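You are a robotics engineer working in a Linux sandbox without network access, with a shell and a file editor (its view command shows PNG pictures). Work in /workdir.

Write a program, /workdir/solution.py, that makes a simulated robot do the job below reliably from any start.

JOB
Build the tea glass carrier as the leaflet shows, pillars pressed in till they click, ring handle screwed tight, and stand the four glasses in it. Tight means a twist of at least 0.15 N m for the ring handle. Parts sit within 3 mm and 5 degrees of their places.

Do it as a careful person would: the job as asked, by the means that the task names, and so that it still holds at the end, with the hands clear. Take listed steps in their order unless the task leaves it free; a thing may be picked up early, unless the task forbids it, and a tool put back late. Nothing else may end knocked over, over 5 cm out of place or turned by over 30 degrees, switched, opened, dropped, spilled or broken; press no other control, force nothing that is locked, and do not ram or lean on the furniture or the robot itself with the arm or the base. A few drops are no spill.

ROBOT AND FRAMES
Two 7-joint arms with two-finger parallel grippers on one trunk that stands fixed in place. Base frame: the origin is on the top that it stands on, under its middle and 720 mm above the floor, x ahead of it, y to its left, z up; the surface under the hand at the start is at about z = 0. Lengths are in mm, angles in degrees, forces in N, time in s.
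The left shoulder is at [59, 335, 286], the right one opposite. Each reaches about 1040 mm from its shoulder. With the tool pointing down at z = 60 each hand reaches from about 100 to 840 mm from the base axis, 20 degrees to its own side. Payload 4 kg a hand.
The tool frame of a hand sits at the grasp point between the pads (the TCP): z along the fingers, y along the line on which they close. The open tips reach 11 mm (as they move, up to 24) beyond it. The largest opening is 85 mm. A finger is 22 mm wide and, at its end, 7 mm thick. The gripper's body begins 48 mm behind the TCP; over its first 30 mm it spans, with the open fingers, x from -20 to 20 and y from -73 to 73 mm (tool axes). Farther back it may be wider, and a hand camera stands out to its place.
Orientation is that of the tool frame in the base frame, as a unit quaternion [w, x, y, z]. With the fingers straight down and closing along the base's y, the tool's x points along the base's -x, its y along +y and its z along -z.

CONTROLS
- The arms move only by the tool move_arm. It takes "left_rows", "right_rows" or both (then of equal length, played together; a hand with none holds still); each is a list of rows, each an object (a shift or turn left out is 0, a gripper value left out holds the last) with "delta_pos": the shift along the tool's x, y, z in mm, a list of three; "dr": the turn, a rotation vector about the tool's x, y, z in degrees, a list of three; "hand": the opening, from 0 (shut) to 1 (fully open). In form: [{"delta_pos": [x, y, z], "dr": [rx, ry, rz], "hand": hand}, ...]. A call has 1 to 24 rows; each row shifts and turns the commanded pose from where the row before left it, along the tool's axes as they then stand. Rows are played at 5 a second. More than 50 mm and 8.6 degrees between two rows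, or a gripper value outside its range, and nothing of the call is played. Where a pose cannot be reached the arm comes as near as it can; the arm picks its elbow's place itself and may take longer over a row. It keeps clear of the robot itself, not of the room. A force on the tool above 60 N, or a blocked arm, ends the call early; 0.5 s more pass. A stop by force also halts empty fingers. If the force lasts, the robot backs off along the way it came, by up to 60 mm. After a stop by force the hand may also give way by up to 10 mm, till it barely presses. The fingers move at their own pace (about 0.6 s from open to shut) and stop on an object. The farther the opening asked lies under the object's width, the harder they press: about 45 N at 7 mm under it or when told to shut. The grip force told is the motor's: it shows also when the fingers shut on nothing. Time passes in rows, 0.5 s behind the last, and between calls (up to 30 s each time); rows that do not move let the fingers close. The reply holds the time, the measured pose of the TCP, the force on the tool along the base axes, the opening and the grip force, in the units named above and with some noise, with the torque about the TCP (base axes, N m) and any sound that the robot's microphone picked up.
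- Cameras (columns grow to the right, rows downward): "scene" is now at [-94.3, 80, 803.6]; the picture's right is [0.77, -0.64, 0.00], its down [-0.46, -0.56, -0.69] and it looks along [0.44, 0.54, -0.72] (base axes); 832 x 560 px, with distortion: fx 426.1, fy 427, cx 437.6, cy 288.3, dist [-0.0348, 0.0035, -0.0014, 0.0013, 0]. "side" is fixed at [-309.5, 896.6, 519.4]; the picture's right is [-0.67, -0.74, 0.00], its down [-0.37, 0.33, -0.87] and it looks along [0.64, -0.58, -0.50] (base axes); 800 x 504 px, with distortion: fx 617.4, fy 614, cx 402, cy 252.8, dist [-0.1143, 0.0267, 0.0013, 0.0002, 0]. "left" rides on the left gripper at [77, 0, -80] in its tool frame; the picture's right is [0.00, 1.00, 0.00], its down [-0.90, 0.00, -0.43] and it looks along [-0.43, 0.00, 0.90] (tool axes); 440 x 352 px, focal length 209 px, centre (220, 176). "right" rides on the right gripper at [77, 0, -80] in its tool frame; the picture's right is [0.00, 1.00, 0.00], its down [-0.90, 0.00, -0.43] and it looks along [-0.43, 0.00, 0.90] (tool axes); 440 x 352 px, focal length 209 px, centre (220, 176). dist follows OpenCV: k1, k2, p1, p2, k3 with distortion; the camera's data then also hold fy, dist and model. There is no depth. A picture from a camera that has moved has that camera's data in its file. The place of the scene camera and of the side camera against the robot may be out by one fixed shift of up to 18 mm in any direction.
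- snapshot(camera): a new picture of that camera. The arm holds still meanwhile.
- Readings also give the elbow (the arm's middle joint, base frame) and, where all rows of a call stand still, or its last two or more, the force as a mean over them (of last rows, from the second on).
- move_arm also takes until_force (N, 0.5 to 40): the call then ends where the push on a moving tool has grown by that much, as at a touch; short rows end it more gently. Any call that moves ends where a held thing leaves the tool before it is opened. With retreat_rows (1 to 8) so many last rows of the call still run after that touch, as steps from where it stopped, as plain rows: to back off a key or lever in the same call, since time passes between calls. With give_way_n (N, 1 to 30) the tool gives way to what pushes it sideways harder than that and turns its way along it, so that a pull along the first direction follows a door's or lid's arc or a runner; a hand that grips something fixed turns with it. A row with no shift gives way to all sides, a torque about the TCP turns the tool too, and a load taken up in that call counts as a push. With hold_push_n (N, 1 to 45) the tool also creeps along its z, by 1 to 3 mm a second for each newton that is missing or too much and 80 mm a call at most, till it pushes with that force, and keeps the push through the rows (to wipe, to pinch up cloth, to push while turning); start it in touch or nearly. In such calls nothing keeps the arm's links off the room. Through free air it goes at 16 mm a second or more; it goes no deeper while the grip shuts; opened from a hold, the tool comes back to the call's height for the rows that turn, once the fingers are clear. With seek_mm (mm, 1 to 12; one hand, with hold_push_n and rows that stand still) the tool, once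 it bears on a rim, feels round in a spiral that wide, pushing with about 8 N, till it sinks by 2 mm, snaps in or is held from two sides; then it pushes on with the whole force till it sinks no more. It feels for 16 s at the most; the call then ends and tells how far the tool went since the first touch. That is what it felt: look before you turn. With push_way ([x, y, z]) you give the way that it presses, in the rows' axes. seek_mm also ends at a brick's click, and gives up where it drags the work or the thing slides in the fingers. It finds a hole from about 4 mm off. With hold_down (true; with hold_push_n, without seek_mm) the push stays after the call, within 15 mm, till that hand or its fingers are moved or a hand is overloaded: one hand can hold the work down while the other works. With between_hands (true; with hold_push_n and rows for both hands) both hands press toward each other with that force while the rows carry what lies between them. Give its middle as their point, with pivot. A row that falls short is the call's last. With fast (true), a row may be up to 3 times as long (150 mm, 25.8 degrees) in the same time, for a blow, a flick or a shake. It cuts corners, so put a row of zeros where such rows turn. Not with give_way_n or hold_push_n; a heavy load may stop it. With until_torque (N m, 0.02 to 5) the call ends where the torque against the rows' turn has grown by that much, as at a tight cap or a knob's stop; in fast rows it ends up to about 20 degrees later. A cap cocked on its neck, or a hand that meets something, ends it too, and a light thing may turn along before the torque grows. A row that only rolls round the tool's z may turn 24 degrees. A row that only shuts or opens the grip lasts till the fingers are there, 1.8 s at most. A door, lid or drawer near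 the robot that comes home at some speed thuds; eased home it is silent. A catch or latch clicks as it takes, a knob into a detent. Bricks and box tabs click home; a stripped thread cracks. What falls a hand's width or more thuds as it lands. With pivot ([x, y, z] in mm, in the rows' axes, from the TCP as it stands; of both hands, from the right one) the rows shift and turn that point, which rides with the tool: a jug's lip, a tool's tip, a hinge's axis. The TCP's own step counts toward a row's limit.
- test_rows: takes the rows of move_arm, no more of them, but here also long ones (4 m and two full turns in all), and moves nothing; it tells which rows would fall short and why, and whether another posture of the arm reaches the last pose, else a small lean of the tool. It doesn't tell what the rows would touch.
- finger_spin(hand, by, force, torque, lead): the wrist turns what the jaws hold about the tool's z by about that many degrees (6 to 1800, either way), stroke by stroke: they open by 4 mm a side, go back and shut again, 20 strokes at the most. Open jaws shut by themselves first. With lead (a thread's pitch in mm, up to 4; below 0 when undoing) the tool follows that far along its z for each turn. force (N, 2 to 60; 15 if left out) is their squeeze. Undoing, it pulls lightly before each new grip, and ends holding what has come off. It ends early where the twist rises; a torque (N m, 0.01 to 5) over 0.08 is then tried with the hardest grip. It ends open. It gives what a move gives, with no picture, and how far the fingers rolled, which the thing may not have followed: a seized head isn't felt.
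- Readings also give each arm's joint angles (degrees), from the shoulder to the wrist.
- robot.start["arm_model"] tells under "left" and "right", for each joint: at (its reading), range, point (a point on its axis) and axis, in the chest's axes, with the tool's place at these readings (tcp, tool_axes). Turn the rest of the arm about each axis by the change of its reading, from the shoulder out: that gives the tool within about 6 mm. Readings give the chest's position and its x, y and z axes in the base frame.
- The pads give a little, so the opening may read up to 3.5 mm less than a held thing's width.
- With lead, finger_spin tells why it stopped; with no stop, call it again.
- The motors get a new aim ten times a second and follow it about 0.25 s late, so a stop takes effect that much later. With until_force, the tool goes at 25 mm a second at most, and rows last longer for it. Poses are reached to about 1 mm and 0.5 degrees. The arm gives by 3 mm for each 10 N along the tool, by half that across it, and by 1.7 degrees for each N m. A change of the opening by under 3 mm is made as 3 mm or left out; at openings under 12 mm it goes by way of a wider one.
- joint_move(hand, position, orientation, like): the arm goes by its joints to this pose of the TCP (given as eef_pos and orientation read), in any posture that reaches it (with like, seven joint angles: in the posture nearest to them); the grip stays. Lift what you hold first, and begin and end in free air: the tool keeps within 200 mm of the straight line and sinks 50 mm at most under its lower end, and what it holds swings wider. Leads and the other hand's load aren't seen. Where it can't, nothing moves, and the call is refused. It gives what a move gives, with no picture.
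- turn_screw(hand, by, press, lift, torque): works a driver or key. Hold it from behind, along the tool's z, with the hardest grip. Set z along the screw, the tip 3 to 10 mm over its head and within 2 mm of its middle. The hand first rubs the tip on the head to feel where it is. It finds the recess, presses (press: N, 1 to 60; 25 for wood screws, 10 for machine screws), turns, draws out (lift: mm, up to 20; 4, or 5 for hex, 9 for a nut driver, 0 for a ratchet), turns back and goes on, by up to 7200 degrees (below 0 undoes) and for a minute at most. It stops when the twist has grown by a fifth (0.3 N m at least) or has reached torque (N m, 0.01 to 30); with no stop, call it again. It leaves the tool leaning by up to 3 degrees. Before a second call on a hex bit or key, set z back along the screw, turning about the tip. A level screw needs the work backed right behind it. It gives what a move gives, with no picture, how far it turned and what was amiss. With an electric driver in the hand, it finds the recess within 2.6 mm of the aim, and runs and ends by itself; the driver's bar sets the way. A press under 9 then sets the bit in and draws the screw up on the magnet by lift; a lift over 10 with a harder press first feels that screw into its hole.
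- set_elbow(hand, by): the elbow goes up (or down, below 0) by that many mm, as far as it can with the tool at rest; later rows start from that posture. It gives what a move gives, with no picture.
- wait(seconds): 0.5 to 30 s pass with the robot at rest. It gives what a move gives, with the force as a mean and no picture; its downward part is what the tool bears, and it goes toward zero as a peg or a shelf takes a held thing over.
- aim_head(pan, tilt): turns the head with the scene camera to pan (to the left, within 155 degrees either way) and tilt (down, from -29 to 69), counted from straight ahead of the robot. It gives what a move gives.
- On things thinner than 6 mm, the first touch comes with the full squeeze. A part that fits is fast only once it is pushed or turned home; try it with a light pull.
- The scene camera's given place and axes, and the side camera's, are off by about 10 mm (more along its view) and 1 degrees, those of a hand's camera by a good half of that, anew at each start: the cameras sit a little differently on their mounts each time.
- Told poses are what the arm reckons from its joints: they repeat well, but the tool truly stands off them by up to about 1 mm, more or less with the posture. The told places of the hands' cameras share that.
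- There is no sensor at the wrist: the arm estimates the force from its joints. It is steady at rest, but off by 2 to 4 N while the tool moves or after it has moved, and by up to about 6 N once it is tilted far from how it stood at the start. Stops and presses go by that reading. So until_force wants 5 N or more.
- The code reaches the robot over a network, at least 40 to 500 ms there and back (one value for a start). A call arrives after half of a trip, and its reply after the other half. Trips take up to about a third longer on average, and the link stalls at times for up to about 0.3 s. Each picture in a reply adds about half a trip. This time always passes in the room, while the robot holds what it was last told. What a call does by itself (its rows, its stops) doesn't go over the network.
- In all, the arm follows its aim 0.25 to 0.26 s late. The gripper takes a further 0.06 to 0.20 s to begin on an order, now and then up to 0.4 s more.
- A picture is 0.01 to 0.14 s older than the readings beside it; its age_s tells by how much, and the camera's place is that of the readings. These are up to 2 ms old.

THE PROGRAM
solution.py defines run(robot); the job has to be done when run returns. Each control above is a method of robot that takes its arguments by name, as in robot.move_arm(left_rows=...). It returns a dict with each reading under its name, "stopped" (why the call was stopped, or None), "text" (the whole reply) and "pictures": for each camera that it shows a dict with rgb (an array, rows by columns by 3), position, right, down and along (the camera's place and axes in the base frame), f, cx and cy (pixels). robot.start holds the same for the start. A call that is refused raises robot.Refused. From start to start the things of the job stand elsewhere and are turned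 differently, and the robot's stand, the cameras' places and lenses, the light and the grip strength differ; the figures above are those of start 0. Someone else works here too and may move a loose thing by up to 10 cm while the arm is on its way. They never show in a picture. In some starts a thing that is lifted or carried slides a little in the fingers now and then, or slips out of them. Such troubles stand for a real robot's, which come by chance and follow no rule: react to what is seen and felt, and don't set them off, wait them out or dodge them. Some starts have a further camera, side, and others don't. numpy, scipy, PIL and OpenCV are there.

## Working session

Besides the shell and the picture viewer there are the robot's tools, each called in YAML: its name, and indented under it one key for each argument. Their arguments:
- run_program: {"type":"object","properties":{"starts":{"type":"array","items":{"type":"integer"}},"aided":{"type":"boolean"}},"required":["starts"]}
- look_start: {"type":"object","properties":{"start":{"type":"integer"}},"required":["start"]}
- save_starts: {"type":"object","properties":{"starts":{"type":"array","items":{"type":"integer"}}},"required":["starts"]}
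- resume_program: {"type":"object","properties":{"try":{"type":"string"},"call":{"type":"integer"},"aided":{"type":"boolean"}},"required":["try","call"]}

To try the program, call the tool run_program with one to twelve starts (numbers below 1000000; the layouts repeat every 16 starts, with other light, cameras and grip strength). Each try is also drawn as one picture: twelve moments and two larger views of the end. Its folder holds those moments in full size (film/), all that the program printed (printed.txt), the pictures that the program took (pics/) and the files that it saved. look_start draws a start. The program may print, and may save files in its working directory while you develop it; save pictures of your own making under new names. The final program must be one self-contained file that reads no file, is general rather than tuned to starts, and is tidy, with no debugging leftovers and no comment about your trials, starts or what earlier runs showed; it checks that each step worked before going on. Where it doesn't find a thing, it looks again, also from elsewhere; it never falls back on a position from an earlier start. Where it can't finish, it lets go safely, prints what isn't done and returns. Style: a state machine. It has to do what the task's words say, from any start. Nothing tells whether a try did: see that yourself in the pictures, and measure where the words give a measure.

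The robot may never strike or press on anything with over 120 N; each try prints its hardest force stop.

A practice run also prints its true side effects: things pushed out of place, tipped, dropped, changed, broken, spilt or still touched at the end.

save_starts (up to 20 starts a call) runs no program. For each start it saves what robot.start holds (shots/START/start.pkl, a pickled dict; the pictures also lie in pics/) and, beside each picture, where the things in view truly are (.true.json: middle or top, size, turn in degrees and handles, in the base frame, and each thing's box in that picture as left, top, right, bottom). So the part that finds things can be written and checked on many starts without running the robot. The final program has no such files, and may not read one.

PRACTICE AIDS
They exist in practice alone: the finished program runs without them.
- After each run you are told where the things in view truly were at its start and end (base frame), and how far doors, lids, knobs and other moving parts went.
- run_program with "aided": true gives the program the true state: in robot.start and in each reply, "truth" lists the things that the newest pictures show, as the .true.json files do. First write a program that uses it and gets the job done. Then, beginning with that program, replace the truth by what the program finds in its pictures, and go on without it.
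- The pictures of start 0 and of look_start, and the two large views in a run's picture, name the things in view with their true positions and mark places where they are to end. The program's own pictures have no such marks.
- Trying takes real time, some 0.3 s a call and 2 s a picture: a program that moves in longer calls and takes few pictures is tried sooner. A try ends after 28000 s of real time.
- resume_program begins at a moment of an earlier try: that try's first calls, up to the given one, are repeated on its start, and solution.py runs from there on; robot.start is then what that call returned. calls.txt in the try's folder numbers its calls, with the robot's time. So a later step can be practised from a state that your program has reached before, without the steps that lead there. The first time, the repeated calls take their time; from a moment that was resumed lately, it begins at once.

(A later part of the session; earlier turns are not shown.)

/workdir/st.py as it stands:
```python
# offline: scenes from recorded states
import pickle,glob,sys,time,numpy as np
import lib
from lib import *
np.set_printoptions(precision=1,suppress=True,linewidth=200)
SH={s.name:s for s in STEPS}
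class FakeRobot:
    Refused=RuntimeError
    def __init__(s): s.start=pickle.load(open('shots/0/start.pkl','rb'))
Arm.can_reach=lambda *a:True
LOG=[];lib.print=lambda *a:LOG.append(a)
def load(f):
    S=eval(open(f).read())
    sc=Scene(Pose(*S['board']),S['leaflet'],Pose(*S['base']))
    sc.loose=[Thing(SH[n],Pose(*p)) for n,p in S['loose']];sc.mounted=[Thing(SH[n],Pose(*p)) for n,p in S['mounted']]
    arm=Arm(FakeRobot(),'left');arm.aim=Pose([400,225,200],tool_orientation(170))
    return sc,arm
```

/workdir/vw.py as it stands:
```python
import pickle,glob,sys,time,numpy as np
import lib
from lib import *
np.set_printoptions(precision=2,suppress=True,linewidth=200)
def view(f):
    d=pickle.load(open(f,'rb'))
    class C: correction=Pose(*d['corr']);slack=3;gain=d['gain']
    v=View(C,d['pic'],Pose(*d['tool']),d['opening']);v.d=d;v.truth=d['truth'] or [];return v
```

```bash
cd /workdir && cat src/35_shapes.py src/40_square.py
```

```text
# ---------------------------------------------------------------------------------------------
# Shapes. An outline is an array of (point, direction along the edge, direction outward), in the
# shape's own frame and for an eye in that frame; the shape's measure falls going outward.
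# ---------------------------------------------------------------------------------------------

INWARD = np.array([[1], [1], [-1]])


def round_edge(centre, radius, count):
    radial = circle(count)
    return np.stack([centre + radius * radial, np.cross(UP, radial), radial], axis=1)


def straight_edge(start, end, outward, count):
    points = np.linspace(start, end, 2 * count + 1)[1::2]
    return np.stack(np.broadcast_arrays(points, unit(end - start), outward), axis=1)


def rectangle_edge(half, count):
    corners = CORNERS * [*half, 0]
    return np.vstack([straight_edge(corners[k - 1], corners[k], SIDES[k], count) for k in range(4)])


def rectangle_points(half, spacing):
    x, y = np.meshgrid(*(np.linspace(-h, h, int(2 * h / spacing) + 2) for h in half))
    return np.c_[x.ravel(), y.ravel(), np.zeros(x.size)]


def block_points(middle, half, height, spacing):
    """Points on the top and the sides of a block that stands on the level 0."""
    top = rectangle_points(half, spacing)
    rim = top[~within(top, np.subtract(half, 1))]
    return np.vstack([top] + [rim - drop * UP for drop in np.arange(spacing, height, spacing)]) + [*middle, height]


def within(points, half):
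    return (abs(points[..., :2]) < half).all(-1)


def in_discs(points, radius):
    return np.linalg.norm(abs(points[..., :2]) - SEAT_OFFSET, axis=-1) < radius


class Board:
    """Like the base and the plate, it has its origin in the middle of its top."""
    name, measure, size = "board", "light", 235

    @staticmethod
    def pattern(points):
        """Where it shows its colour and where it does not."""
        inside = within(points, BOARD_HALF)
        return inside & ~within(points, np.subtract(BOARD_HALF, 15)), ~inside & within(points, np.add(BOARD_HALF, 15))

    @staticmethod
    def outline(eye):
        return rectangle_edge(BOARD_HALF, 30)


class Base:
    name, measure, size = "base", "light", 84
    skin = np.vstack([rectangle_points((SQUARE, SQUARE), 9)] +
                     [ROD_RADIUS * SIDES + z * UP for z in np.linspace(0, ROD_HEIGHT, 20)])

    @staticmethod
    def pattern(points):
        cork = in_discs(points, CORK_RADIUS)
        return cork, within(points, SQUARE) & ~cork

    @staticmethod
    def outline(eye):
        corks = [round_edge(SEAT_OFFSET * c, CORK_RADIUS, 28) for c in CORNERS]
        sockets = [round_edge(SOCKET_OFFSET * s, SOCKET_RADIUS, 10) * INWARD for s in SIDES]
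        return np.vstack(corks + sockets)


class Plate:
    name, measure, size, radius, least_score = "plate", "teal", 84, SQUARE, 0.33
    skin = np.vstack([[p for p in rectangle_points((SQUARE, SQUARE), 9) if not in_discs(p, BIG_HOLE_RADIUS)],
                      rectangle_edge((SQUARE, SQUARE), 10)[:, 0] - PLATE_THICKNESS * UP])

    @staticmethod
    def pattern(points):
        body = within(points, SQUARE) & ~in_discs(points, BIG_HOLE_RADIUS)
        return body, ~body & within(points, SQUARE + 9)

    @staticmethod
    def outline(eye):
        edges = np.vstack([round_edge(SEAT_OFFSET * c, BIG_HOLE_RADIUS, 28) * INWARD for c in CORNERS] +
                          [rectangle_edge((SQUARE, SQUARE), 12)])
        wall_shows = ((eye - edges[:, 0]) * edges[:, 2]).sum(1) > 0
        edges[wall_shows, 0, 2] -= PLATE_THICKNESS
        return edges


class Turned:
    """A part made of cones (low z, low radius, high z, high radius), with its origin at mid-length."""

    def __init__(self, name, measure, cones, tilts):
        self.name, self.measure, self.cones = name, measure, cones
        self.tilts = tilts          # at rest, the likeliest group first
        self.least_score = 0.33 if measure == "clear" else 0.2
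        self.half = -cones[0][0]
        self.radius = max(max(r0, r1) for _, r0, _, r1 in cones)

    def pieces(self, eye):
        for z0, r0, z1, r1 in self.cones:
            slope, bearing = (r1 - r0) / (z1 - z0), heading(eye)
            limit = (r0 + slope * (eye[2] - z0)) / max(norm(eye[:2]), 1e-6)
            for z, r, end_shows in ((z0, r0, eye[2] < z0), (z1, r1, eye[2] > z1)):
                edge = round_edge(z * UP, r, int(10 + r))
                side_shows = edge[:, 2] @ spin(bearing)[:, 0] > limit
                edge[:, 2] += (z - (z0 + z1) / 2) / (z1 - z0) * UP * side_shows[:, None]
                yield edge if self.measure == "clear" and z == z1 else edge[side_shows != end_shows]
            for sign in (-1, 1) if abs(limit) < 1 else ():
                out = spin(bearing + sign * np.degrees(np.arccos(limit)))[:, 0]
                length = (z1 - z0) * np.sqrt(1 - unit(eye)[2] ** 2)
                yield straight_edge(r0 * out + z0 * UP, r1 * out + z1 * UP, out, int(length / 5 + 1))

    def contains(self, points, margin=0.4):
        r, z = np.hypot(points[..., 0], points[..., 1]), points[..., 2]
        return np.any([(abs(2 * z - z0 - z1) < z1 - z0 - margin) & (r < np.interp(z, (z0, z1), (r0, r1)) - margin)
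                       for z0, r0, z1, r1 in self.cones], axis=0)

    def outline(self, eye):
        edges = np.vstack(list(self.pieces(eye)))
        if self.measure == "clear":
            return edges
        rays = edges[:, :1] + np.linspace(-60, 60, 49)[:, None] * unit(edges[:, :1] - eye)
        return edges[~self.contains(rays).any(1)]

    @cached_property
    def skin(self):
        """Points that cover the surface."""
        return np.vstack([r * circle(int(6 + r / 2)) + z * UP for z0, r0, z1, r1 in self.cones
                          for z, r in np.linspace((z0, r0), (z1, r1), int((z1 - z0) / 9 + 2))])

    def resting(self, tilt, bearing):
        """Its pose when it rests on the origin, with its top tilted toward the bearing."""
        pose = Pose(R=spin(bearing) @ rotation([0, tilt, 0]))
        return pose.raised(-pose(self.skin)[:, 2].min())

    def rests(self, tilts):
        return [self.resting(tilt, bearing) for tilt in tilts
                for bearing in range(0, 360 if tilt else 180 if self is HANDLE else 1, 15)]


class Handle(Turned):
    """The hub with the ring on top of it, in its yz plane."""

    RING_Z, RING_RADIUS, WIRE_RADIUS = 6.5, 19.0, 3.3

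    def wire(self, count):
        radial = circle(count)[:, [2, 0, 1]]
        return self.RING_Z * UP + self.RING_RADIUS * radial, np.cross([1, 0, 0], radial)

    def pieces(self, eye):
        yield from super().pieces(eye)
        middle, along = self.wire(28)
        across = unit(np.cross(along, middle - eye))
        for out in (across, -across):
            yield np.stack([middle + self.WIRE_RADIUS * out, along, out], axis=1)

    def contains(self, points, margin=0.4):
        off_ring = np.hypot(points[..., 1], points[..., 2] - self.RING_Z) - self.RING_RADIUS
        return super().contains(points, margin) | (np.hypot(off_ring, points[..., 0]) < self.WIRE_RADIUS - margin)

    @cached_property
    def skin(self):
        middle, _ = self.wire(16)
        return np.vstack([Turned.skin.func(self)] + [middle + [x, 0, 0] for x in (-3.5, 3.5)] +
                         [middle + self.WIRE_RADIUS * unit(middle - self.RING_Z * UP)])


BOARD, BASE, PLATE = Board(), Base(), Plate()
PILLAR = Turned("pillar", "brass", [(-28.5, 3, -26.5, 4.3), (-26.5, 4.3, -19, 4.3), (-19, 7, 22, 7),
                                    (22, 3, 26.5, 3), (26.5, 3, 28.5, 1.3)], [(0,), (90, 68, 112)])
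SLEEVE = Turned("sleeve", "red", [(-25, 9, -23, 11), (-23, 11, 23, 11), (23, 11, 25, 9)], [(90, 0)])
HANDLE = Handle("ring handle", "brass", [(-30, 12.5, -14.7, 12.5)], [(103, 91, 0)])
GLASS = Turned("glass", "clear", [(-42.5, 20, 42.5, 27)], [(0,), (85, 45)])
STEPS = [PILLAR] * 4 + [PLATE, SLEEVE, HANDLE] + [GLASS] * 4


# ---------------------------------------------------------------------------------------------
# Matching shapes to pictures
# ---------------------------------------------------------------------------------------------

Trace = namedtuple("Trace", "points pixels normals expected")
Sighting = namedtuple("Sighting", "pose support seen")
SURE_SCORE = 0.43           # of agreement(); under its least_score a shape is taken not to be there


def seen_outline(view, shape, pose):
    """A shape's outline points, with their pixels and outward unit normals in the picture."""
    edges = shape.outline(pose.inverse()(view.pose.p))
    pixels, along, outward = (view.project(pose(edges[:, 0] + 0.2 * d)) for d in (0, edges[:, 1], edges[:, 2]))
    normals = unit(along - pixels)[:, ::-1] * [1, -1]
    return edges[:, 0], pixels, normals * np.where((normals * (outward - pixels)).sum(1) < 0, -1, 1)[:, None]


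def doubled(normals):
    return np.c_[normals[:, 0] ** 2 - normals[:, 1] ** 2, 2 * normals[:, 0] * normals[:, 1]]


def agreement(views, shape, pose, shifts, blur):
    """For each shift of the pose: how well the edges in the pictures run along the shape's outline."""
    total, seen, expected = 0.0, 0.0, 0
    for view in views:
        points, _, normals = seen_outline(view, shape, pose)
        grain = view.sample(view.grain(shape.measure, blur), pose(points) + shifts[:, None])
        total = total + np.einsum("snk,nk->s", grain[..., :2], doubled(normals))
        seen, expected = seen + grain[..., 2].sum(1), expected + len(points)
    return total / (seen + 0.2 * expected)


def agreement_at(views, shape, pose):
    return float(agreement(views, shape, pose, np.zeros((1, 3)), 1.0)[0])


def trace_outline(view, shape, pose, reach):
    """Looks for a shape's outline up to reach pixels to either side of where it is expected."""
    points, pixels, normals = seen_outline(view, shape, pose)
    offsets = np.arange(-reach - 1, reach + 1.01, 0.5)
    across = pixels[:, None] + offsets[:, None] * normals[:, None]
    if shape.measure == "clear":
        strength = np.einsum("nok,nk->no", sample(view.grain("clear", 1.0), across)[..., :2], doubled(normals))
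        strength, floor = strength * (1 - 0.3 * (offsets / reach) ** 2), 0.25
    else:
        profile = sample(view.measure(shape.measure), across)
        strength, offsets, floor = profile[:, :-3] - profile[:, 3:], offsets[:-3] + 0.75, 4.0
    best = np.clip(strength.argmax(1), 1, strength.shape[1] - 2)
    before, peak, after = (strength[np.arange(len(best)), best + k] for k in (-1, 0, 1))
    shift = offsets[best] + 0.25 * (after - before) / np.maximum(2 * peak - before - after, 1e-6)
    seen = sample(view.free(), pixels) > 0.99
    found = seen & (peak >= np.maximum(before, after)) & (peak > floor)
    return Trace(points[found], (pixels + shift[:, None] * normals)[found], normals[found], int(seen.sum()))


def fit_outlines(views, shape, place, spread, reaches):
    """Fits the parameters x of the shape's pose place(x, view), from 0 and with about this spread.

    Also returns the share of the visible outline points that were found in place, and their number.
    """
    spread = np.asarray(spread, float)
    x = np.zeros(len(spread))
    for reach in reaches:
        traces = [trace_outline(v, shape, place(x, v), reach) for v in views]

        def misses(x):
            return np.concatenate([((v.project(place(x, v)(t.points)) - t.pixels) * t.normals).sum(1)
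                                   for v, t in zip(views, traces)])

        now = misses(x)
        slopes = np.array([(misses(x + 0.01 * step) - now) / 0.01 for step in np.diag(spread)]).T
        change = np.zeros(len(x))
        for _ in range(6):
            weights = 1 / (1 + ((now + slopes @ change) / max(0.4, reach / 5)) ** 2)
            change = -np.linalg.solve(slopes.T * weights @ slopes + np.eye(len(x)),
                                      slopes.T * weights @ now + x / spread)
        x = x + change * spread
    seen = sum(t.expected for t in traces)
    return x, float((abs(misses(x)) < 1.0).sum() / max(seen, 1)), seen


LEVEL = (6, 6, 0.05, 0.05, 0.05, 4)         # spreads of a part that is known to rest flat at its height
LOOSE = (6, 6, 3, 6, 6, 6)


def fit_pose(views, shape, pose, spread, reaches=(5, 3, 2, 2)):
    x, support, seen = fit_outlines(views, shape, lambda x, view: pose.nudged(x), spread, reaches)
    return Sighting(pose.nudged(x), support, seen)


def calibrate(camera, views, base):
    """Finds the camera's mount from several views of the base, and returns the base's sighting."""
    start = camera.correction

    def place(x, view):
        camera.correction = start.nudged(x[6:])
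        return base.nudged(x[:6])

    spread = (8, 8, 0.1, 0.01, 0.01, 3, 6, 6, 6, 0.8, 0.8, 0.8)
    x, support, seen = fit_outlines(views, BASE, place, spread, (12, 12, 8, 4, 2, 2))
    return Sighting(place(x, None), support, seen)


def spot(view, shape, z):
    """The best match of the board, the base or the plate with its top on the level z: (score, pose)."""
    cell = 5.0 if shape is BOARD else 3.0
    grid = level_grid(view.on_level(view.centre, z), 450, cell, z)
    free, teal = view.sample(view.free(), grid), view.sample(view.mask("teal"), grid)
    light, warm = view.measure("light"), -view.measure("teal")
    image = view.sample({BOARD: np.clip(warm / 20 - 0.5, 0, 1), BASE: light / (light.mean() + 1),
                         PLATE: view.mask("teal")}[shape], grid)
    patch = level_grid((0, 0), cell * round(1.3 * shape.size / cell), cell, 0)

    def mean(values, mask):
        return cv2.filter2D(values * free, -1, mask.astype(np.float32) / mask.sum(), borderType=cv2.BORDER_CONSTANT)

    best = (0.0, Pose())
    for yaw in np.arange(-45, 45, 2.5 if shape is BOARD else 5):
        masks = shape.pattern(patch @ spin(yaw))
        shown = [np.maximum(mean(1, m), 0.01) for m in masks]
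        high, low = (mean(image, m) / s for m, s in zip(masks, shown))
        scatter = sum(mean(image ** 2, m) / s for m, s in zip(masks, shown)) - high ** 2 - low ** 2
        score = (high - low) / np.sqrt(abs(scatter) + (high - low) ** 2 + 0.02) * np.sqrt(np.minimum(*shown))
        if shape is BASE:
            score *= mean(teal, masks[1]) < 0.1
        at = np.unravel_index(score.argmax(), score.shape)
        if score[at] > best[0]:
            best = (float(score[at]), Pose(grid[at], spin(yaw)))
    return best


def leaflet_foot(view, board):
    """How far behind the board's middle the leaflet's white lower edge meets the table."""
    steps = np.arange(BOARD_HALF[0] + 15, BOARD_HALF[0] + 130)
    x, y = np.meshgrid(steps, np.linspace(-190, 190, 40), indexing="ij")
    white = np.median(view.sample(view.rgb.min(2), board(np.dstack([x, y, 0 * x - BOARD_HEIGHT]))), axis=1)
    rise = white[4:] - white[:-4]
    return float(steps[np.argmax(rise > 0.7 * rise.max()) + 2])
```

```bash
cd /workdir && cat src/45_search.py
```

```text
def nearest_views(views, point, count=5):
    showing = [v for v in views if v.sees(point + 30 * SIDES).mean() > 0.4]
    return sorted(showing, key=lambda v: norm(v.pose.p - point))[:count]


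def shows_colour(views, shape, points):
    """For each point, the share of the views in which the shape's colour shows near it."""
    grown = np.ones((15, 15), np.uint8)
    shown = sum(v.sample(cv2.dilate(v.mask(shape.measure) * v.free(), grown), points) for v in views)
    return shown / (sum(v.sample(v.free(), points) for v in views) + 0.5)


def rim_shows(views, pose):
    """The share of a glass's rim that shows as a thin dark line, which the edge of an empty hole does not."""
    shown = seen = 0
    for view in views:
        pixels = view.project(pose(GLASS.radius * circle(36) + GLASS.half * UP))
        normals = unit(np.roll(pixels, 1, 0) - np.roll(pixels, -1, 0))[:, ::-1] * [1, -1]
        profile = sample(view.measure("clear"), pixels[:, None] + np.linspace(-4, 4, 17)[:, None] * normals[:, None])
        depth = (np.minimum(profile[:, :-10], profile[:, 10:]) - profile[:, 5:-5]).max(1)
        free = sample(view.free(), pixels) > 0.99
        shown, seen = shown + (free & (depth > 6)).sum(), seen + free.sum()
    return shown / (seen + 4)


def best_guesses(views, shape, rests, places):
    """Tries the resting poses at all these places; yields (score, pose) for the best of each patch."""
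    patches = np.floor((places - places.min(0)) / 90).astype(int) @ [1, 100, 0]
    for patch in np.unique(patches):
        here = places[patches == patch]
        middle = here.mean(0)
        near = nearest_views(views, middle + 25 * UP)
        for rest in rests if len(near) > 1 else ():
            scores = agreement(near, shape, rest.shifted(middle), here - middle, 1.6)
            for _ in range(4 if shape is PILLAR else 2):
                best = here[scores.argmax()]
                yield scores.max(), rest.shifted(best)
                scores[np.linalg.norm(here - best, axis=1) < 2 * shape.radius] = -1


# ---------------------------------------------------------------------------------------------
# What is known of the scene
# ---------------------------------------------------------------------------------------------

class Thing:
    def __init__(self, shape, pose, score=1.0):
        self.shape, self.pose, self.score = shape, pose, score
        self.moves = 0              # how often the hand has set it down

    @property
    def points(self):
        return self.pose(self.shape.skin)

    @property
    def upright(self):
        return self.pose.tilt < 12 or self.shape is PLATE

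    @property
    def frame(self):
        """The axes against which grasps are given; a fallen thing's top lies toward their x."""
        if self.upright:
            return self.pose.R
        if self.shape is HANDLE:
            across = self.pose.R[:, 1] * np.sign(self.pose.R[:, 1] @ np.cross(UP, self.pose.axis))
            return np.c_[unit(np.cross(across, UP)), across, unit(np.cross(np.cross(across, UP), across))]
        return spin(heading(self.pose.axis))


class Scene:
    def __init__(self, board, leaflet, base):
        self.board, self.leaflet, self.base = board, leaflet, base
        self.loose = []
        self.mounted = []           # things with their poses in the base's frame

    def things(self):
        return (self.loose + [Thing(BASE, self.base)] +
                [Thing(t.shape, self.base * t.pose) for t in self.mounted])

    def floor(self, points):
        """The height of the board or the table under these points."""
        return BOARD_HEIGHT * within(self.board.inverse()(points), BOARD_HALF)

    def level(self, points):
        """The height of whatever a thing would rest on at these points."""
        local, z = self.board.inverse()(points), self.floor(points)
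        for middle, half, height in [RACK] + RAILS:
            z = np.where(within(local - [*middle, 0], half), BOARD_HEIGHT + height, z)
        z = z - PIN_LENGTH * (np.linalg.norm(abs(local[..., :2] - RACK[0]) - RACK_HOLE_OFFSET, axis=-1) < 8)
        for thing in self.things():
            if thing.shape in (BASE, PLATE):
                local = thing.pose.inverse()(points)
                solid = Plate.pattern(local)[0] if thing.shape is PLATE else within(local, SQUARE)
                z = np.where(solid, np.maximum(z, round(thing.pose.p[2])), z)
        return z

    def before_leaflet(self, points):
        """How far these points are in front of the leaflet's face."""
        x, y, z = np.moveaxis(self.board.inverse()(points), -1, 0)
        lean = np.radians(LEAFLET_LEAN)
        front = (self.leaflet - x) * np.cos(lean) + (z + BOARD_HEIGHT) * np.sin(lean)
        return np.maximum(front, abs(y) - LEAFLET_HALF_WIDTH)

    def obstacles(self, without=None):
        leaflet = Pose([self.leaflet, 0, -BOARD_HEIGHT], rotation([0, LEAFLET_LEAN - 90, 0]))
        ledges = np.vstack([rectangle_edge(BOARD_HALF, 70)[:, 0]] + [block_points(*block, 8) for block in [RACK] + RAILS])
        fixed = [ledges - 1.5 * UP,         # the fingertips may skim over these
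                 leaflet(rectangle_points((LEAFLET_LENGTH / 2, LEAFLET_HALF_WIDTH), 11) + [LEAFLET_LENGTH / 2, 0, 0])]
        fixed += [block_points(*block, 17) - BOARD_HEIGHT * UP for block in TEA_THINGS]
        return np.vstack([self.board(np.vstack(fixed))] + [t.points for t in self.things() if t is not without])

    def seats(self, shape, step=15):
        """The free places of this part, as poses in the base's frame."""
        places = {PILLAR: SOCKET_OFFSET * SIDES + (PILLAR.half - PIN_LENGTH) * UP, PLATE: [PLATE_LEVEL * UP],
                  SLEEVE: [(PLATE_LEVEL + SLEEVE.half) * UP], HANDLE: [(SLEEVE_LEVEL + HANDLE.half) * UP],
                  GLASS: SEAT_OFFSET * CORNERS + GLASS.half * UP}[shape]
        taken = [t.pose.p for t in self.mounted if t.shape is shape]
        return [Pose(p, spin(yaw)) for p in places if all(norm(p - q) > 20 for q in taken)
                for yaw in range(0, 360, max(step, 90) if shape is PLATE else step)]

    def missing(self, shape):
        """How many things of this shape are not accounted for."""
        return STEPS.count(shape) - sum(t.shape is shape for t in self.loose + self.mounted)

    def neighbour(self, thing):
        """The nearest loose thing of another kind that crowds this one and has not been moved yet, or None."""
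        gaps = {t: cdist(t.points, thing.points).min() for t in self.loose
                if t.shape not in (thing.shape, PLATE) and not t.moves}
        return min((t for t in gaps if gaps[t] < 60), key=gaps.get, default=None)

    def refit_base(self, views):
        """Measures the carrier's place again, by the plate where that is on; returns whether it is there."""
        shapes = [t.shape for t in self.mounted]
        marks = [(BASE, 0)] * (PLATE not in shapes) + [(PLATE, PLATE_LEVEL)] * (shapes.count(PILLAR) == 4)
        for shape, level in marks:
            above = [self.base(t.points) for t in self.mounted if t.pose.p[2] > level + 1 or t.shape is GLASS]
            sighting = fit_pose([v.past(above) for v in views], shape, self.base.raised(level), LEVEL, (6, 3, 2))
            print('base', sighting.pose.p, '%.2f sup %.2f n %d' % (sighting.pose.yaw, sighting.support, sighting.seen))  # DEV
            if sighting.support > 0.45:
                self.base = sighting.pose.raised(-level)
                return True
        return False

    def locate_base(self, view):
        """Finds the carrier, also where it has been moved; returns whether it did."""
        if self.refit_base([view]):
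            return True
        known = self.base
        shape, level = (PLATE, PLATE_LEVEL) if any(t.shape is PLATE for t in self.mounted) else (BASE, 0)
        for floor in (BOARD_HEIGHT, 0):
            _, top = spot(view, shape, floor + BASE_HEIGHT + level)
            self.base = Pose(top.p - level * UP, spin(known.yaw + wrapped(4 * (top.yaw - known.yaw)) / 4))
            if self.refit_base([view]):
                return True
        self.base = known
        return False

    def seated(self, views, shape, seats, within_mm=3.0):
        """The part, in the base's frame, if the pictures show it in one of these seats."""
        near = nearest_views(views, self.base(seats[0].p))
        if not near:
            return None
        seat = max(seats, key=lambda seat: agreement_at(near, shape, self.base * seat))
        pose = self.base * seat
        seen = fit_pose(near, shape, pose, (1, 1, within_mm / 2, 1.5, 1.5, 6)).pose
        print('seated?', shape.name, len(near), seen.p - pose.p, 'tilt %.1f score %.2f' % (seen.tilt, agreement_at(near, shape, seen)))  # DEV
        shows = rim_shows(near, seen) > 0.33 if shape is GLASS else agreement_at(near, shape, seen) > 0.2
        if shape is GLASS: print('rim %.2f' % rim_shows(near, seen))  # DEV
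        if shows and norm(seen.p - pose.p) < within_mm and seen.tilt < 5:
            return Thing(shape, Pose(seat.p, spin(seen.yaw - self.base.yaw)))
        return None

    def review(self, views):
        """Strikes off the glasses that the pictures no longer show in the carrier."""
        self.mounted = [t for t in self.mounted if t.shape is not GLASS or self.seated(views, GLASS, [t.pose])]

    def mimics_glass(self, thing):
        """Whether what was taken for a loose glass is one of the tea things, or a hole in the plate."""
        local = self.board.inverse()(thing.points)
        plates = [t.pose.inverse()(thing.pose.p) for t in self.things() if t.shape is PLATE]
        return (any(within(local - [*middle, 0], half).mean() > 0.3 for middle, half, _ in TEA_THINGS) or
                thing.upright and any(within(place, SQUARE) for place in plates))

    def fits_in(self, thing):
        """Whether a thing could really rest like this."""
        shape, points = thing.shape, thing.points
        on_its_pin = shape is PILLAR and thing.upright
        above = points[:, 2] - self.level(thing.pose.p if on_its_pin else points)
        if np.percentile(above, 8) < -4 or above.min() > 5:
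            return False
        if 15 < thing.pose.tilt < 65 and cdist(points[points[:, 2] > thing.pose.p[2]], self.obstacles()).min() > 12:
            return False
        others = self.things()
        if shape is GLASS and self.mimics_glass(thing):
            return False
        if on_its_pin and cdist([thing.pose.p[:2]], self.base(SOCKET_OFFSET * SIDES)[:, :2]).min() < 6:
            return False
        return (self.before_leaflet(points).min() > -7 and
                sum(shape.contains(thing.pose.inverse()(t.points), 2.5).sum() for t in others) < 12 and
                not any(t.shape is shape and norm(t.pose.p - thing.pose.p) < 1.6 * shape.radius for t in others))

    def find_plate(self, views):
        """Adds the plate to the loose things, however it lies."""
        best = Sighting(None, 0.4, 0)
        for view, z in itertools.product(sorted(views, key=lambda v: -v.mask("teal").sum())[:4:3] + views[:1], (22, 70)):
            guess = spot(view, PLATE, z)[1]
            if len(near := nearest_views(views, guess.p, 8)) > 1 and self.before_leaflet(guess.p) > 30:
                sighting = fit_pose(near, PLATE, guess, (10, 10, 15, 10, 10, 6), (14, 10, 6, 4, 3, 2))
                best = max(best, sighting, key=lambda s: s.support)
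        if best.pose:
            flat = Pose(best.pose.p, spin(best.pose.yaw))
            flat = flat.at_height(self.level(flat(PLATE.skin)).max() + PLATE_THICKNESS)
            print('plate', best.pose.p, '%.1f %.2f' % (best.pose.tilt, best.support), flat.p)  # DEV
            self.loose.append(Thing(PLATE, flat if best.pose.tilt < 1.5 and norm(flat.p - best.pose.p) < 2 else best.pose))

    def search(self, views):
        """Looks in the pictures for all that is not accounted for, first for what shows clearly."""
        if self.missing(PLATE):
            self.find_plate(views)
        for sure, shape in itertools.product((True, False), (PILLAR, SLEEVE, HANDLE, GLASS)):
            if self.missing(shape):
                self.find(views, shape, SURE_SCORE if sure else shape.least_score)

    def past_lookalikes(self, views, shape):
        """The views, with the known things of this shape's colour blanked out."""
        known = [t.points for t in self.things() if t.shape.measure == shape.measure != "clear"]
        return [v.past(known) for v in views] if known else views

    def find(self, views, shape, least):
        """Adds the missing things of this shape to the loose ones, as far as the pictures bear them out."""
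        grid = level_grid(self.board.p, 340, 3.5 if shape is GLASS else 2.5, 0).reshape(-1, 3)
        grid = grid[(self.before_leaflet(grid) > -5) & within(self.board.inverse()(grid), np.add(BOARD_HALF, 130))]
        levels = self.level(grid + np.vstack([0 * UP, shape.half / 2 * SIDES])[:, None])
        candidates = []
        for tilts in shape.tilts:
            guesses, rest = [], self.past_lookalikes(views, shape)
            for level in np.unique(levels):
                places = grid[(levels == level).any(0)] + level * UP
                if shape is not GLASS:
                    places = places[shows_colour(rest, shape, places + shape.half * UP * (0.4 if tilts[0] else 1)) > 0.4]
                if len(places):
                    guesses += best_guesses(rest, shape, shape.rests(tilts), places)
            candidates += self.fit_guesses(rest, shape, guesses)
            bar = least if tilts is shape.tilts[-1] else SURE_SCORE
            for thing in sorted(candidates, key=lambda t: -t.score):
                if self.missing(shape) and thing.score > bar and self.fits_in(thing):
                    near = self.past_lookalikes(nearest_views(views, thing.pose.p), shape)
                    if agreement_at(near, shape, thing.pose) > shape.least_score:
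                        self.loose.append(thing)
            if not self.missing(shape):
                break

    def fit_guesses(self, views, shape, guesses):
        """The things that the best of these guesses give when they are fitted to the pictures."""
        tried, fitted = [], []
        for score, pose in sorted(guesses, key=lambda guess: -guess[0]):
            if score < 0.45 * shape.least_score or len(tried) == 10 * self.missing(shape) + 10:
                break
            if sum(norm(pose.p - p) < 1.5 * shape.radius for p in tried) < 4 and self.before_leaflet(pose.p) > 0:
                tried.append(pose.p)
                near = nearest_views(views, pose.p)
                if len(near) > 1:
                    sighting = fit_pose(near, shape, pose, LEVEL if pose.tilt < 1 else LOOSE)
                    fitted.append(Thing(shape, sighting.pose, agreement_at(near, shape, sighting.pose)))
        return fitted
```

```bash
cd /workdir && cat src/50_plan.py; cat devlib.py; cat o25.py; cat o28.py
```

```text
# ---------------------------------------------------------------------------------------------
# Planning
# ---------------------------------------------------------------------------------------------

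FINGERTIPS = slice(0, 4)            # rows of hand_boxes()
NO_WAY = 100.0
FIRST_ROLL = -120.0                 # of the wrist, as the ring handle is set on the rod


def box_gaps(boxes, points):
    """The distance of each box from the nearest of the points."""
    points = points[(points > boxes.min((0, 1)) - 25).all(1) & (points < boxes.max((0, 1)) + 25).all(1)]
    outside = np.maximum(np.maximum(boxes[:, :1] - points, points - boxes[:, 1:]), 0)
    return np.sqrt((outside ** 2).sum(2).min(1, initial=25.0 ** 2))


def cheapest(options, limit=16.0):
    """The cost and the result of the best of the options (least cost, function for the further cost, result)."""
    best = (NO_WAY, None)
    for least, further, result in sorted(options, key=lambda option: option[0]):
        if least >= limit - 0.2:
            break
        if (cost := least + further()) < limit:
            limit, best = cost, (cost, result)
    return best


class Space:
    """Rates poses of the hand by how well the arm reaches them and how clear they are."""

    chance = np.random.default_rng(0)

    def __init__(self, arm, scene, variety, without=None):
        self.arm, self.scene = arm, scene
        self.variety = variety          # a random share of each rating, so that a retry goes another way
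        self.points = np.vstack([scene.obstacles(without), arm.column])

    def room(self, tool, opening, held=None):
        """The hand's clearance, up to 25; what the fingertips have counts for more than the rest."""
        boxes = hand_boxes(opening)
        if held:
            boxes = np.vstack([boxes, [[held.points.min(0), held.points.max(0)]]])
        corners = tool(box_corners(boxes))
        gaps, height = box_gaps(boxes, tool.inverse()(self.points)), (corners[..., 2] - self.scene.floor(corners)).min(1)
        gaps[FINGERTIPS] *= 2.5
        height[FINGERTIPS] *= 20
        return min(gaps.min(), height.min())

    def cost(self, tool, opening):
        strain = self.arm.strain(tool)
        if strain > 1.2 or (room := self.room(tool, opening)) < 3:
            return NO_WAY
        return 1.5 * strain ** 2 + 3 * (max(0.0, 22 - room) / 18) ** 2

    def effort(self, tool):
        aim = self.arm.aim
        return (abs(self.arm.roll(tool) - self.arm.roll(aim)) / 400 + norm(tool.p - aim.p) / 1000 +
                self.variety * self.chance.random())

    def free_spots(self, radius, count=8):
        """Places on the bare board with this much room around them, well apart from each other."""
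        spots = self.scene.board(rectangle_points(np.subtract(BOARD_HALF, radius), 12))
        gaps = cdist(spots[:, :2], self.points[self.points[:, 2] > BOARD_HEIGHT + 3, :2]).min(1)
        chosen = []
        for k in np.argsort(-gaps):
            if gaps[k] > radius + 8 and len(chosen) < count and all(norm(spots[k] - s) > 45 for s in chosen):
                chosen.append(spots[k])
        return chosen


class Grasp(namedtuple("Grasp", "station width depth yaw lean bank play", defaults=[0, 26])):
    """Where a thing is gripped (a point in its frame), its width there, how far from the fingertips
    that point lies on the pads, the hand's yaw against the thing, its lean in the pads' plane, how
    far it is banked round a lying thing, and how much wider than the thing the fingers open."""

    @property
    def opening(self):
        return min(MAX_OPENING, self.width + self.play)

    @property
    def release(self):
        return max(self.opening - 6, self.width + 9)

    def tool(self, thing, scene):
        """The pose of the hand, raised as far as the fingertips need to stay off the ground."""
        R = thing.frame @ rotation([self.bank, 0, 0]) @ tool_orientation(self.yaw) @ rotation([0, self.lean, 0])
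        tool = Pose(thing.pose(self.station) - (fingertip(self.width) - self.depth) * R[:, 2], R)
        tips = tool(swept_tips(self.width, self.opening)) + 2 * CORNERS[:, None]
        ground = scene.floor(tips) if thing.shape is PLATE else scene.level(tips)
        rise = max(0.0, (ground + 1.2 - tips[..., 2]).max())
        level = unit(R[:, 0] * [1, 1, 0])
        shifts = sorted(np.linspace(-rise, rise, 11), key=abs)
        return max((tool.shifted(rise * UP + shift * level) for shift in shifts),
                   key=lambda pose: round(min(6.0, self.bite(thing, pose)), 1))

    def bite(self, thing, tool):
        """How far inside the pads' edges the station lies."""
        x, _, z = tool.inverse()(thing.pose(self.station))
        return min(11 - abs(x), fingertip(self.width) - z)


def mounting_grasps(shape, most_lean=30):
    """Grasps of an upright thing from which it can be put in its place."""
    if shape is PLATE:
        return [Grasp(SEAT_OFFSET * side - 3 * UP, 33.5, 7.0, heading(side) + 180, lean)
                for side in SIDES for lean in (0, -8, 8, -16, 16)]
    station, width, depth = {PILLAR: (12, 14, 10.5), SLEEVE: (13, 22, 12), HANDLE: (-22, 26, 5.5),
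                             GLASS: (32, 54, 12)}[shape]
    yaws, leans = ((90, 270), (0,)) if shape is HANDLE else (range(0, 360, 15), range(-most_lean, most_lean + 1, 10))
    return [Grasp(station * UP, width, depth, yaw, lean) for yaw in yaws for lean in leans]


def righting_grasps(thing):
    """Grasps of a fallen thing that come from its top's side, so that it can be stood up."""
    station, width, depth = {PILLAR: (10, 14, 8), SLEEVE: (10, 22, 10), HANDLE: (Handle.RING_Z, 45, 8),
                             GLASS: (14, 50, 14)}[thing.shape]
    return [Grasp(station * UP, width, depth, yaw, sign * lean) for yaw, sign in ((0, 1), (180, -1))
            for lean in range(-10, 56, 5) if 20 <= thing.pose.tilt - lean <= 65]


def shifting_grasps(thing):
    """Grasps of a fallen thing by which it can be laid down somewhere better."""
    station, width, depth = {PILLAR: (0, 14, 8), SLEEVE: (0, 22, 12), HANDLE: (-26, 26, 10), GLASS: (0, 48, 14)}[thing.shape]
    return [Grasp(station * UP, width, depth, yaw, lean, bank, 18) for yaw in (0, 180) for lean in range(-50, 51, 10)
            for bank in range(-28, 29, 7)]


def tight_grasps(thing):
    """More such grasps, for where there is little room: barely open, off the middle, or end to end."""
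    shape = thing.shape
    stations = {PILLAR: ((-12, 14), (0, 14), (14, 14)), SLEEVE: ((-14, 22), (0, 22), (14, 22)),
                HANDLE: ((-28, 26), (-21, 26), (Handle.RING_Z, 45)), GLASS: ((-22, 44), (0, 48), (20, 51))}[shape]
    grasps = [Grasp(station * UP, width, 14 if shape is GLASS else 8, yaw, lean, bank, 10) for station, width in stations
              for yaw in (0, 180) for lean in range(-45, 46, 15) for bank in range(-30, 31, 10)
              if not (bank and station == Handle.RING_Z)]
    if shape in (PILLAR, SLEEVE) and abs(thing.pose.tilt - 90) < 6:
        grasps += [Grasp(0 * UP, 2 * shape.half, 8, yaw, lean, 0, 12) for yaw in (90, 270) for lean in range(-40, 41, 10)]
    return grasps


def tool_for(pose, hold):
    """The pose of the hand that takes a thing, held like this, to this pose; a lying one may stay rolled."""
    if pose.tilt > 45:
        across = unit(np.cross(hold.axis, UP))
        hold = Pose(hold.p, np.c_[np.cross(across, hold.axis), across, hold.axis])
        pose = Pose(pose.p, spin(heading(pose.axis)) @ rotation([0, pose.tilt, 0]))
    return pose * hold.inverse()


class Kind(Enum):
    MOUNT = "put it in its place"
    STAND = "stand it on its foot"
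    LAY = "lay it down where it can be stood up from"


def pick_cost(space, thing, grasp):
    tool = grasp.tool(thing, space.scene)
    bite = grasp.bite(thing, tool)
    if bite < 2.5:
        return NO_WAY
    return space.cost(tool, grasp.opening) + (max(0.0, 6 - bite) / 2.5) ** 2


class Errand:
    """Rates the places to which a part of this shape can be taken."""

    def __init__(self, space, shape, kind):
        self.space, self.shape, self.kind = space, shape, kind
        if kind is Kind.MOUNT:
            self.goals = [space.scene.base * seat for seat in space.scene.seats(shape)]
        elif shape is PLATE or shape is PILLAR and kind is Kind.STAND:
            self.goals = []
        elif kind is Kind.STAND:
            self.goals = [shape.resting(0, yaw).shifted(spot) for spot in space.free_spots(shape.radius + 12)
                          for yaw in range(0, 360, 20)]
        else:
            self.goals = [shape.resting(shape.tilts[-1][0], yaw).shifted(spot)
                          for spot in space.free_spots(shape.half + 8) for yaw in range(0, 360, 30)]
        self.next_pick = cache(self.next_pick)

    def next_pick(self, goal):
        """The cost of taking the part up again from this goal."""
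        thing = Thing(self.shape, goal)
        if self.kind is Kind.MOUNT:
            return 0.0
        if self.kind is Kind.STAND:
            grasps = [g for g in mounting_grasps(self.shape) if g.lean == 0 and g.yaw % 90 == 0]
        else:
            grasps = [g for g in righting_grasps(thing) if g.lean in (-40, 45, 50)]
        return min(pick_cost(self.space, thing, grasp) for grasp in grasps)

    def reachable_goal(self, hold, opening):
        """The best goal that the arm can reach from where it is, or None."""
        arm = self.space.arm
        for _ in range(8):
            _, goal = self.best_goal(hold, opening)
            if not goal:
                break
            tool = tool_for(goal, hold)
            if arm.flipped or arm.can_reach(*(pose.at_height(max(200, arm.aim.p[2])) for pose in (arm.aim, tool)), tool):
                return goal
            print('goal out of reach', goal.p)  # DEV
            self.goals.remove(goal)
        return None

    def best_goal(self, hold, opening):
        """The cost and the pose of the best goal for a part that has the pose hold in the hand."""
        space, options = self.space, []
        leftmost = max((goal.p[1] for goal in self.goals), default=0)

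        def further(goal, tool):
            cost = space.cost(tool, opening)
            return cost if cost >= NO_WAY else cost + self.next_pick(goal)

        for goal in self.goals:
            tool = tool_for(goal, hold)
            least = space.effort(tool) / 2 + min(NO_WAY, space.arm.strain(tool) ** 4)
            if self.shape is HANDLE and self.kind is Kind.MOUNT:
                least += abs(space.arm.roll(tool) - FIRST_ROLL) / 15
            if self.shape is PILLAR and self.kind is Kind.MOUNT:
                least += (leftmost - goal.p[1]) / SOCKET_OFFSET     # the cramped socket beside the glasses goes first
            options.append((least, partial(further, goal, tool), goal))
        return cheapest(options)


def plan(space, thing, due=True):
    """How to grip the thing and what to do with it: (grasp, kind), or None.

    A thing that is hard to get at, or that is not due but in the way, is taken to a better spot.
    """
    if thing.upright:
        direct, detour = (Kind.MOUNT, mounting_grasps(thing.shape)), (Kind.STAND, mounting_grasps(thing.shape, 40))
        last_resort = (Kind.STAND, [grasp._replace(play=10) for grasp in detour[1]])
    else:
        direct = (Kind.MOUNT if thing.shape is PILLAR else Kind.STAND, righting_grasps(thing))
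        detour, last_resort = (Kind.LAY, shifting_grasps(thing)), (Kind.LAY, tight_grasps(thing))
    for (kind, grasps), limit in ((direct, 12 if thing.moves else 7), (detour, 16), (direct, 16), (last_resort, 16)):
        if not due if kind is Kind.MOUNT else thing.moves > 3:
            continue
        errand, options = Errand(Space(space.arm, space.scene, space.variety, thing), thing.shape, kind), []
        for grasp in grasps:
            tool = grasp.tool(thing, space.scene)
            least = pick_cost(space, thing, grasp) + space.effort(tool) + 6 * abs(tool.R[2, 1])
            least += abs(grasp.lean) / 15 if thing.upright or kind is Kind.LAY else 0
            goal = partial(errand.best_goal, tool.inverse() * thing.pose, grasp.opening)
            options.append((least, cache(lambda goal=goal: goal()[0]), grasp))
        for _ in range(16):
            total, grasp = cheapest(options, limit)
            print(kind.name, 'cost', total)  # DEV
            if not grasp:
                break
            tool = grasp.tool(thing, space.scene)
            if space.arm.can_reach(tool.at_height(max(200, space.arm.aim.p[2])), tool):
                return grasp, kind
            options = [option for option in options if option[2] is not grasp]
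    return None


# ---- dev hooks
import pickle as _pk
np.set_printoptions(precision=2,suppress=True,linewidth=200)
_N=[0]; _LAST={}
import builtins as _b
def print(*a,**k):
    with open('log.txt','a') as f: _b.print(*a,file=f,**k)
_TN={'pillar':'brass pillar','plate':'teal hole plate','sleeve':'red sleeve','ring handle':'ring handle','glass':'tea glass'}
def _look(self):
    o=self.arm.robot.snapshot(camera=self.arm.side)
    pic=o["pictures"][self.arm.side]
    v=View(self,pic,self.arm.pose,self.arm.opening)
    v.truth=o.get('truth'); v.n=_N[0]
    h=_LAST.get('hand');h=h and h.held
    _pk.dump(dict(pic=pic,tool=(v.tool.p,v.tool.R),opening=v.opening,truth=o.get('truth'),corr=(self.correction.p,self.correction.R),t=self.arm.reply['t'],gain=self.gain,joints=self.arm.read('joint angles'),held=h and (h.shape.name,h.pose.p,h.pose.R)),open('view%03d.pkl'%_N[0],'wb'))
    _N[0]+=1
    return v
Camera.look=_look
def _err(view,shape,pose):
    T=[t for t in view.truth or [] if t['name']==_TN[shape.name]]
    if not T: return ''
    t=min(T,key=lambda t:norm(t['centre']-pose.p))
    return 'v%d true-est %s tilt %s/%.1f'%(view.n,np.round(t['centre']-pose.p,1),t.get('tilt'),pose.tilt)
_rh=Hand.refit_held
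def _rh2(self,view):
    _LAST['hand']=self;r=_rh(self,view);print('     ',_err(view,self.held.shape,view.tool*self.held.pose),'moved %.1f'%r);return r
Hand.refit_held=_rh2
_rf=Hand.refit
def _rf2(self,thing,views):
    _LAST['hand']=self
    try: _rf(self,thing,views)
    finally: views and print('     ',_err(views[-1],thing.shape,thing.pose))
Hand.refit=_rf2
_pl=Arm.play
def _pl2(self,rows,**o):
    r=_pl(self,rows,**o)
    if 'heard' in r['text'] and 'snap' not in r['text']: print('HEARD',r['t'],r['text'].split('heard')[1][:80])
    return r
Arm.play=_pl2
_choose=Job.choose
def _dump(self):
    P=lambda p:(p.p.tolist(),p.R.tolist());sc=self.scene
    d=dict(t=self.arm.reply['t'],corr=P(self.camera.correction),gain=self.camera.gain.tolist(),board=P(sc.board),leaflet=sc.leaflet,base=P(sc.base),
           loose=[(t.shape.name,P(t.pose)) for t in sc.loose],mounted=[(t.shape.name,P(t.pose)) for t in sc.mounted],model=self.robot.start.get('arm_model'))
    open('state%02d%s.txt'%(len(sc.mounted),'_%d'%self.all_setbacks if self.setbacks else ''),'w').write(repr(d))
    return _choose(self)
_dump.__name__='choose';Job.choose=_dump
# replay the held-part fits of recorded runs
from vw import *
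from st import SH,LOG
TN={'pillar':'brass pillar','plate':'teal hole plate','sleeve':'red sleeve','ring handle':'ring handle','glass':'tea glass'}
class A: opening=0
def go(run):
    H=None;o=[];E=[]
    for f in sorted(glob.glob(run+'/view*.pkl')):
        d=pickle.load(open(f,'rb'));h=d.get('held')
        if not h: H=None;ptool=Pose(*d['tool']);continue
        v=view(f);n,p,R=h
        if H is None: H=Hand(A,None,None);H.held=Thing(SH[n],Pose(p,R));H.firm_hold=H.held.pose;H.down_at_pick=-UP@ptool.R
        fh=H.firm_hold;H.refit_held(v);P=v.tool*H.held.pose
        T=[t for t in v.truth if t['name']==TN[n]]
        if not T: continue
        t=min(T,key=lambda t:norm(t['centre']-P.p));e=t['centre']-P.p+(3*UP if n=='plate' else 0)
        if norm(e)>40: continue
        E.append(norm(e))
        if norm(e)>3 or fh is not H.firm_hold: o.append('%s %s %s err %s tilt %s/%.0f %s'%(run[5:],f[-7:-4],n[:5],np.round(e,1),t.get('tilt'),P.tilt,'JUMP %s'%np.round(H.firm_hold.p-fh.p,1) if fh is not H.firm_hold else ''))
    return o,E
if __name__=='__main__':
    from multiprocessing import Pool
    E=[]
    for o,e in Pool(2).imap(go,sorted(r for a in sys.argv[1:] for r in glob.glob('runs/'+a+'*'))):
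        E+=e
        for x in o: print(x)
    print(len(E),np.percentile(E,[50,90,99]))
from o27 import *
ev('a',mk(.2,1,.3,.1))
ev('b',mk(.2,1,9,.1))
ev('c',mk(.3,1,.35,.12))
ev('d',mk(.1,1,.25,.08))
for d in D:
    if d[2]==0 and d[3]>=2.5:
        print(d[0],d[1],'%.1f'%d[3],[ (int(k),round(d[4][k,3],1),round(d[4][k,4],1)) for k in (mk(1,0,.3,9)(d[4],0),mk(.2,1,.3,.1)(d[4],0),mk(.3,1,.2,.12)(d[4],0),d[4][:,3].argmin())])
```

```bash
cd /workdir && cat o26.py o27.py; cat ed.py; cat lg.sh
```

```text
# dataset of hypotheses for held fits
from vw import *
from st import SH,LOG
TN={'pillar':'brass pillar','plate':'teal hole plate','sleeve':'red sleeve','ring handle':'ring handle','glass':'tea glass'}
def go(run):
    first=True;out=[]
    for f in sorted(glob.glob(run+'/view*.pkl')):
        d=pickle.load(open(f,'rb'));h=d.get('held')
        if not h: first=True;ptool=Pose(*d['tool']);continue
        if not first: continue
        first=False
        v=view(f);n,p,R=h;sh=SH[n];H0=Pose(p,R);P=v.tool*H0
        T=[t for t in v.truth if t['name']==TN[n]]
        if not T: continue
        t=min(T,key=lambda t:norm(t['centre']-P.p));c=t['centre']+3*UP*(n=='plate')
        if norm(c-P.p)>20: continue
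        g=-UP@ptool.R
        for s in (0,5,10,15):
            H=H0.shifted(-s*g)
            def fit(spread,reaches,down=0*UP,start=0.0):
                hold=lambda x:H.nudged(x[:6]).shifted((start+x[6])*down)
                x,sup,seen=fit_outlines([v],sh,lambda x,view:view.tool*hold(x),(*spread,2),reaches)
                Q=v.tool*hold(x)
                return (sup,seen,agreement_at([v],sh,Q),norm(Q.p-c),norm((Q.p-c)[:2]),norm(hold(x).p-H.p))
            rows=[fit((0.3,0.2,0.2,0.2,0.3,0.2),(3,2,2)),fit((3,0.3,4,0.3,4,0.3),(12,8,5,3,2,2))]+[fit((0.3,0.2,0.3,0.2,1,0.2),(3,2,2),g,st) for st in (-8,-4,0,4,8,12,16)]
            out.append((run[5:]+f[-7:-4],n,s,norm(c-P.p),np.array(rows)))
    return out
if __name__=='__main__':
    from multiprocessing import Pool
    D=sum(Pool(2).map(go,sorted(r for a in sys.argv[1:] for r in glob.glob('runs/'+a+'*'))),[])
    pickle.dump(D,open('heldset.pk','wb'));print(len(D))
import pickle,numpy as np
np.set_printoptions(precision=2,suppress=True,linewidth=200)
D=pickle.load(open('heldset.pk','rb'))
def ev(name,rule):
    print(name)
    for n in ('pillar','sleeve','ring handle','plate','glass'):
        o=[]
        for s in (0,5,10,15):
            E=np.array([d[4][rule(d[4],n),3:5] for d in D if d[1]==n and d[2]==s and d[3]<2.5])
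            o.append('s%d: n%d >3:%d >5:%d xy>2:%d'%(s,len(E),(E[:,0]>3).sum(),(E[:,0]>5).sum(),(E[:,1]>2).sum()))
        print('  %-12s'%n,' | '.join(o))
def mk(ws,wa,pm,ps):
    def rule(R,n):
        sc=ws*R[:,0]+wa*R[:,2];sc[1]-=pm;sc[2:]-=ps;return sc.argmax()
    return rule
if __name__=='__main__':
  ev('old',mk(1,0,.3,9))
  ev('sup',mk(1,0,.35,.25))
  ev('agr',mk(0,1,.12,.07))
  ev('both',mk(.3,1,.2,.12))
def sub(f,a,b):
    f='src/'+f+'.py';s=open(f).read();assert s.count(a)>=1,(f,a);open(f,'w').write(s.replace(a,b,1))
def between(f,a,b,new):
    f='src/'+f+'.py';s=open(f).read();i=s.index(a);j=s.index(b,i+1) if b else len(s);open(f,'w').write(s[:i]+new+s[j:])
#!/bin/sh
d=${1:-$(ls -d runs/* | tail -1)}
sed 's/stopped in row \([0-9]*\) (left hand): the force on the tool changed by as much as was asked[^[]*/TOUCH\1 /; s/Grasp(station=array//; s/stopped in row \([0-9]*\) (left hand): the torque grew.*/TORQUE\1/' $d/log.txt | grep -v '^== choose' | cut -c1-160
```

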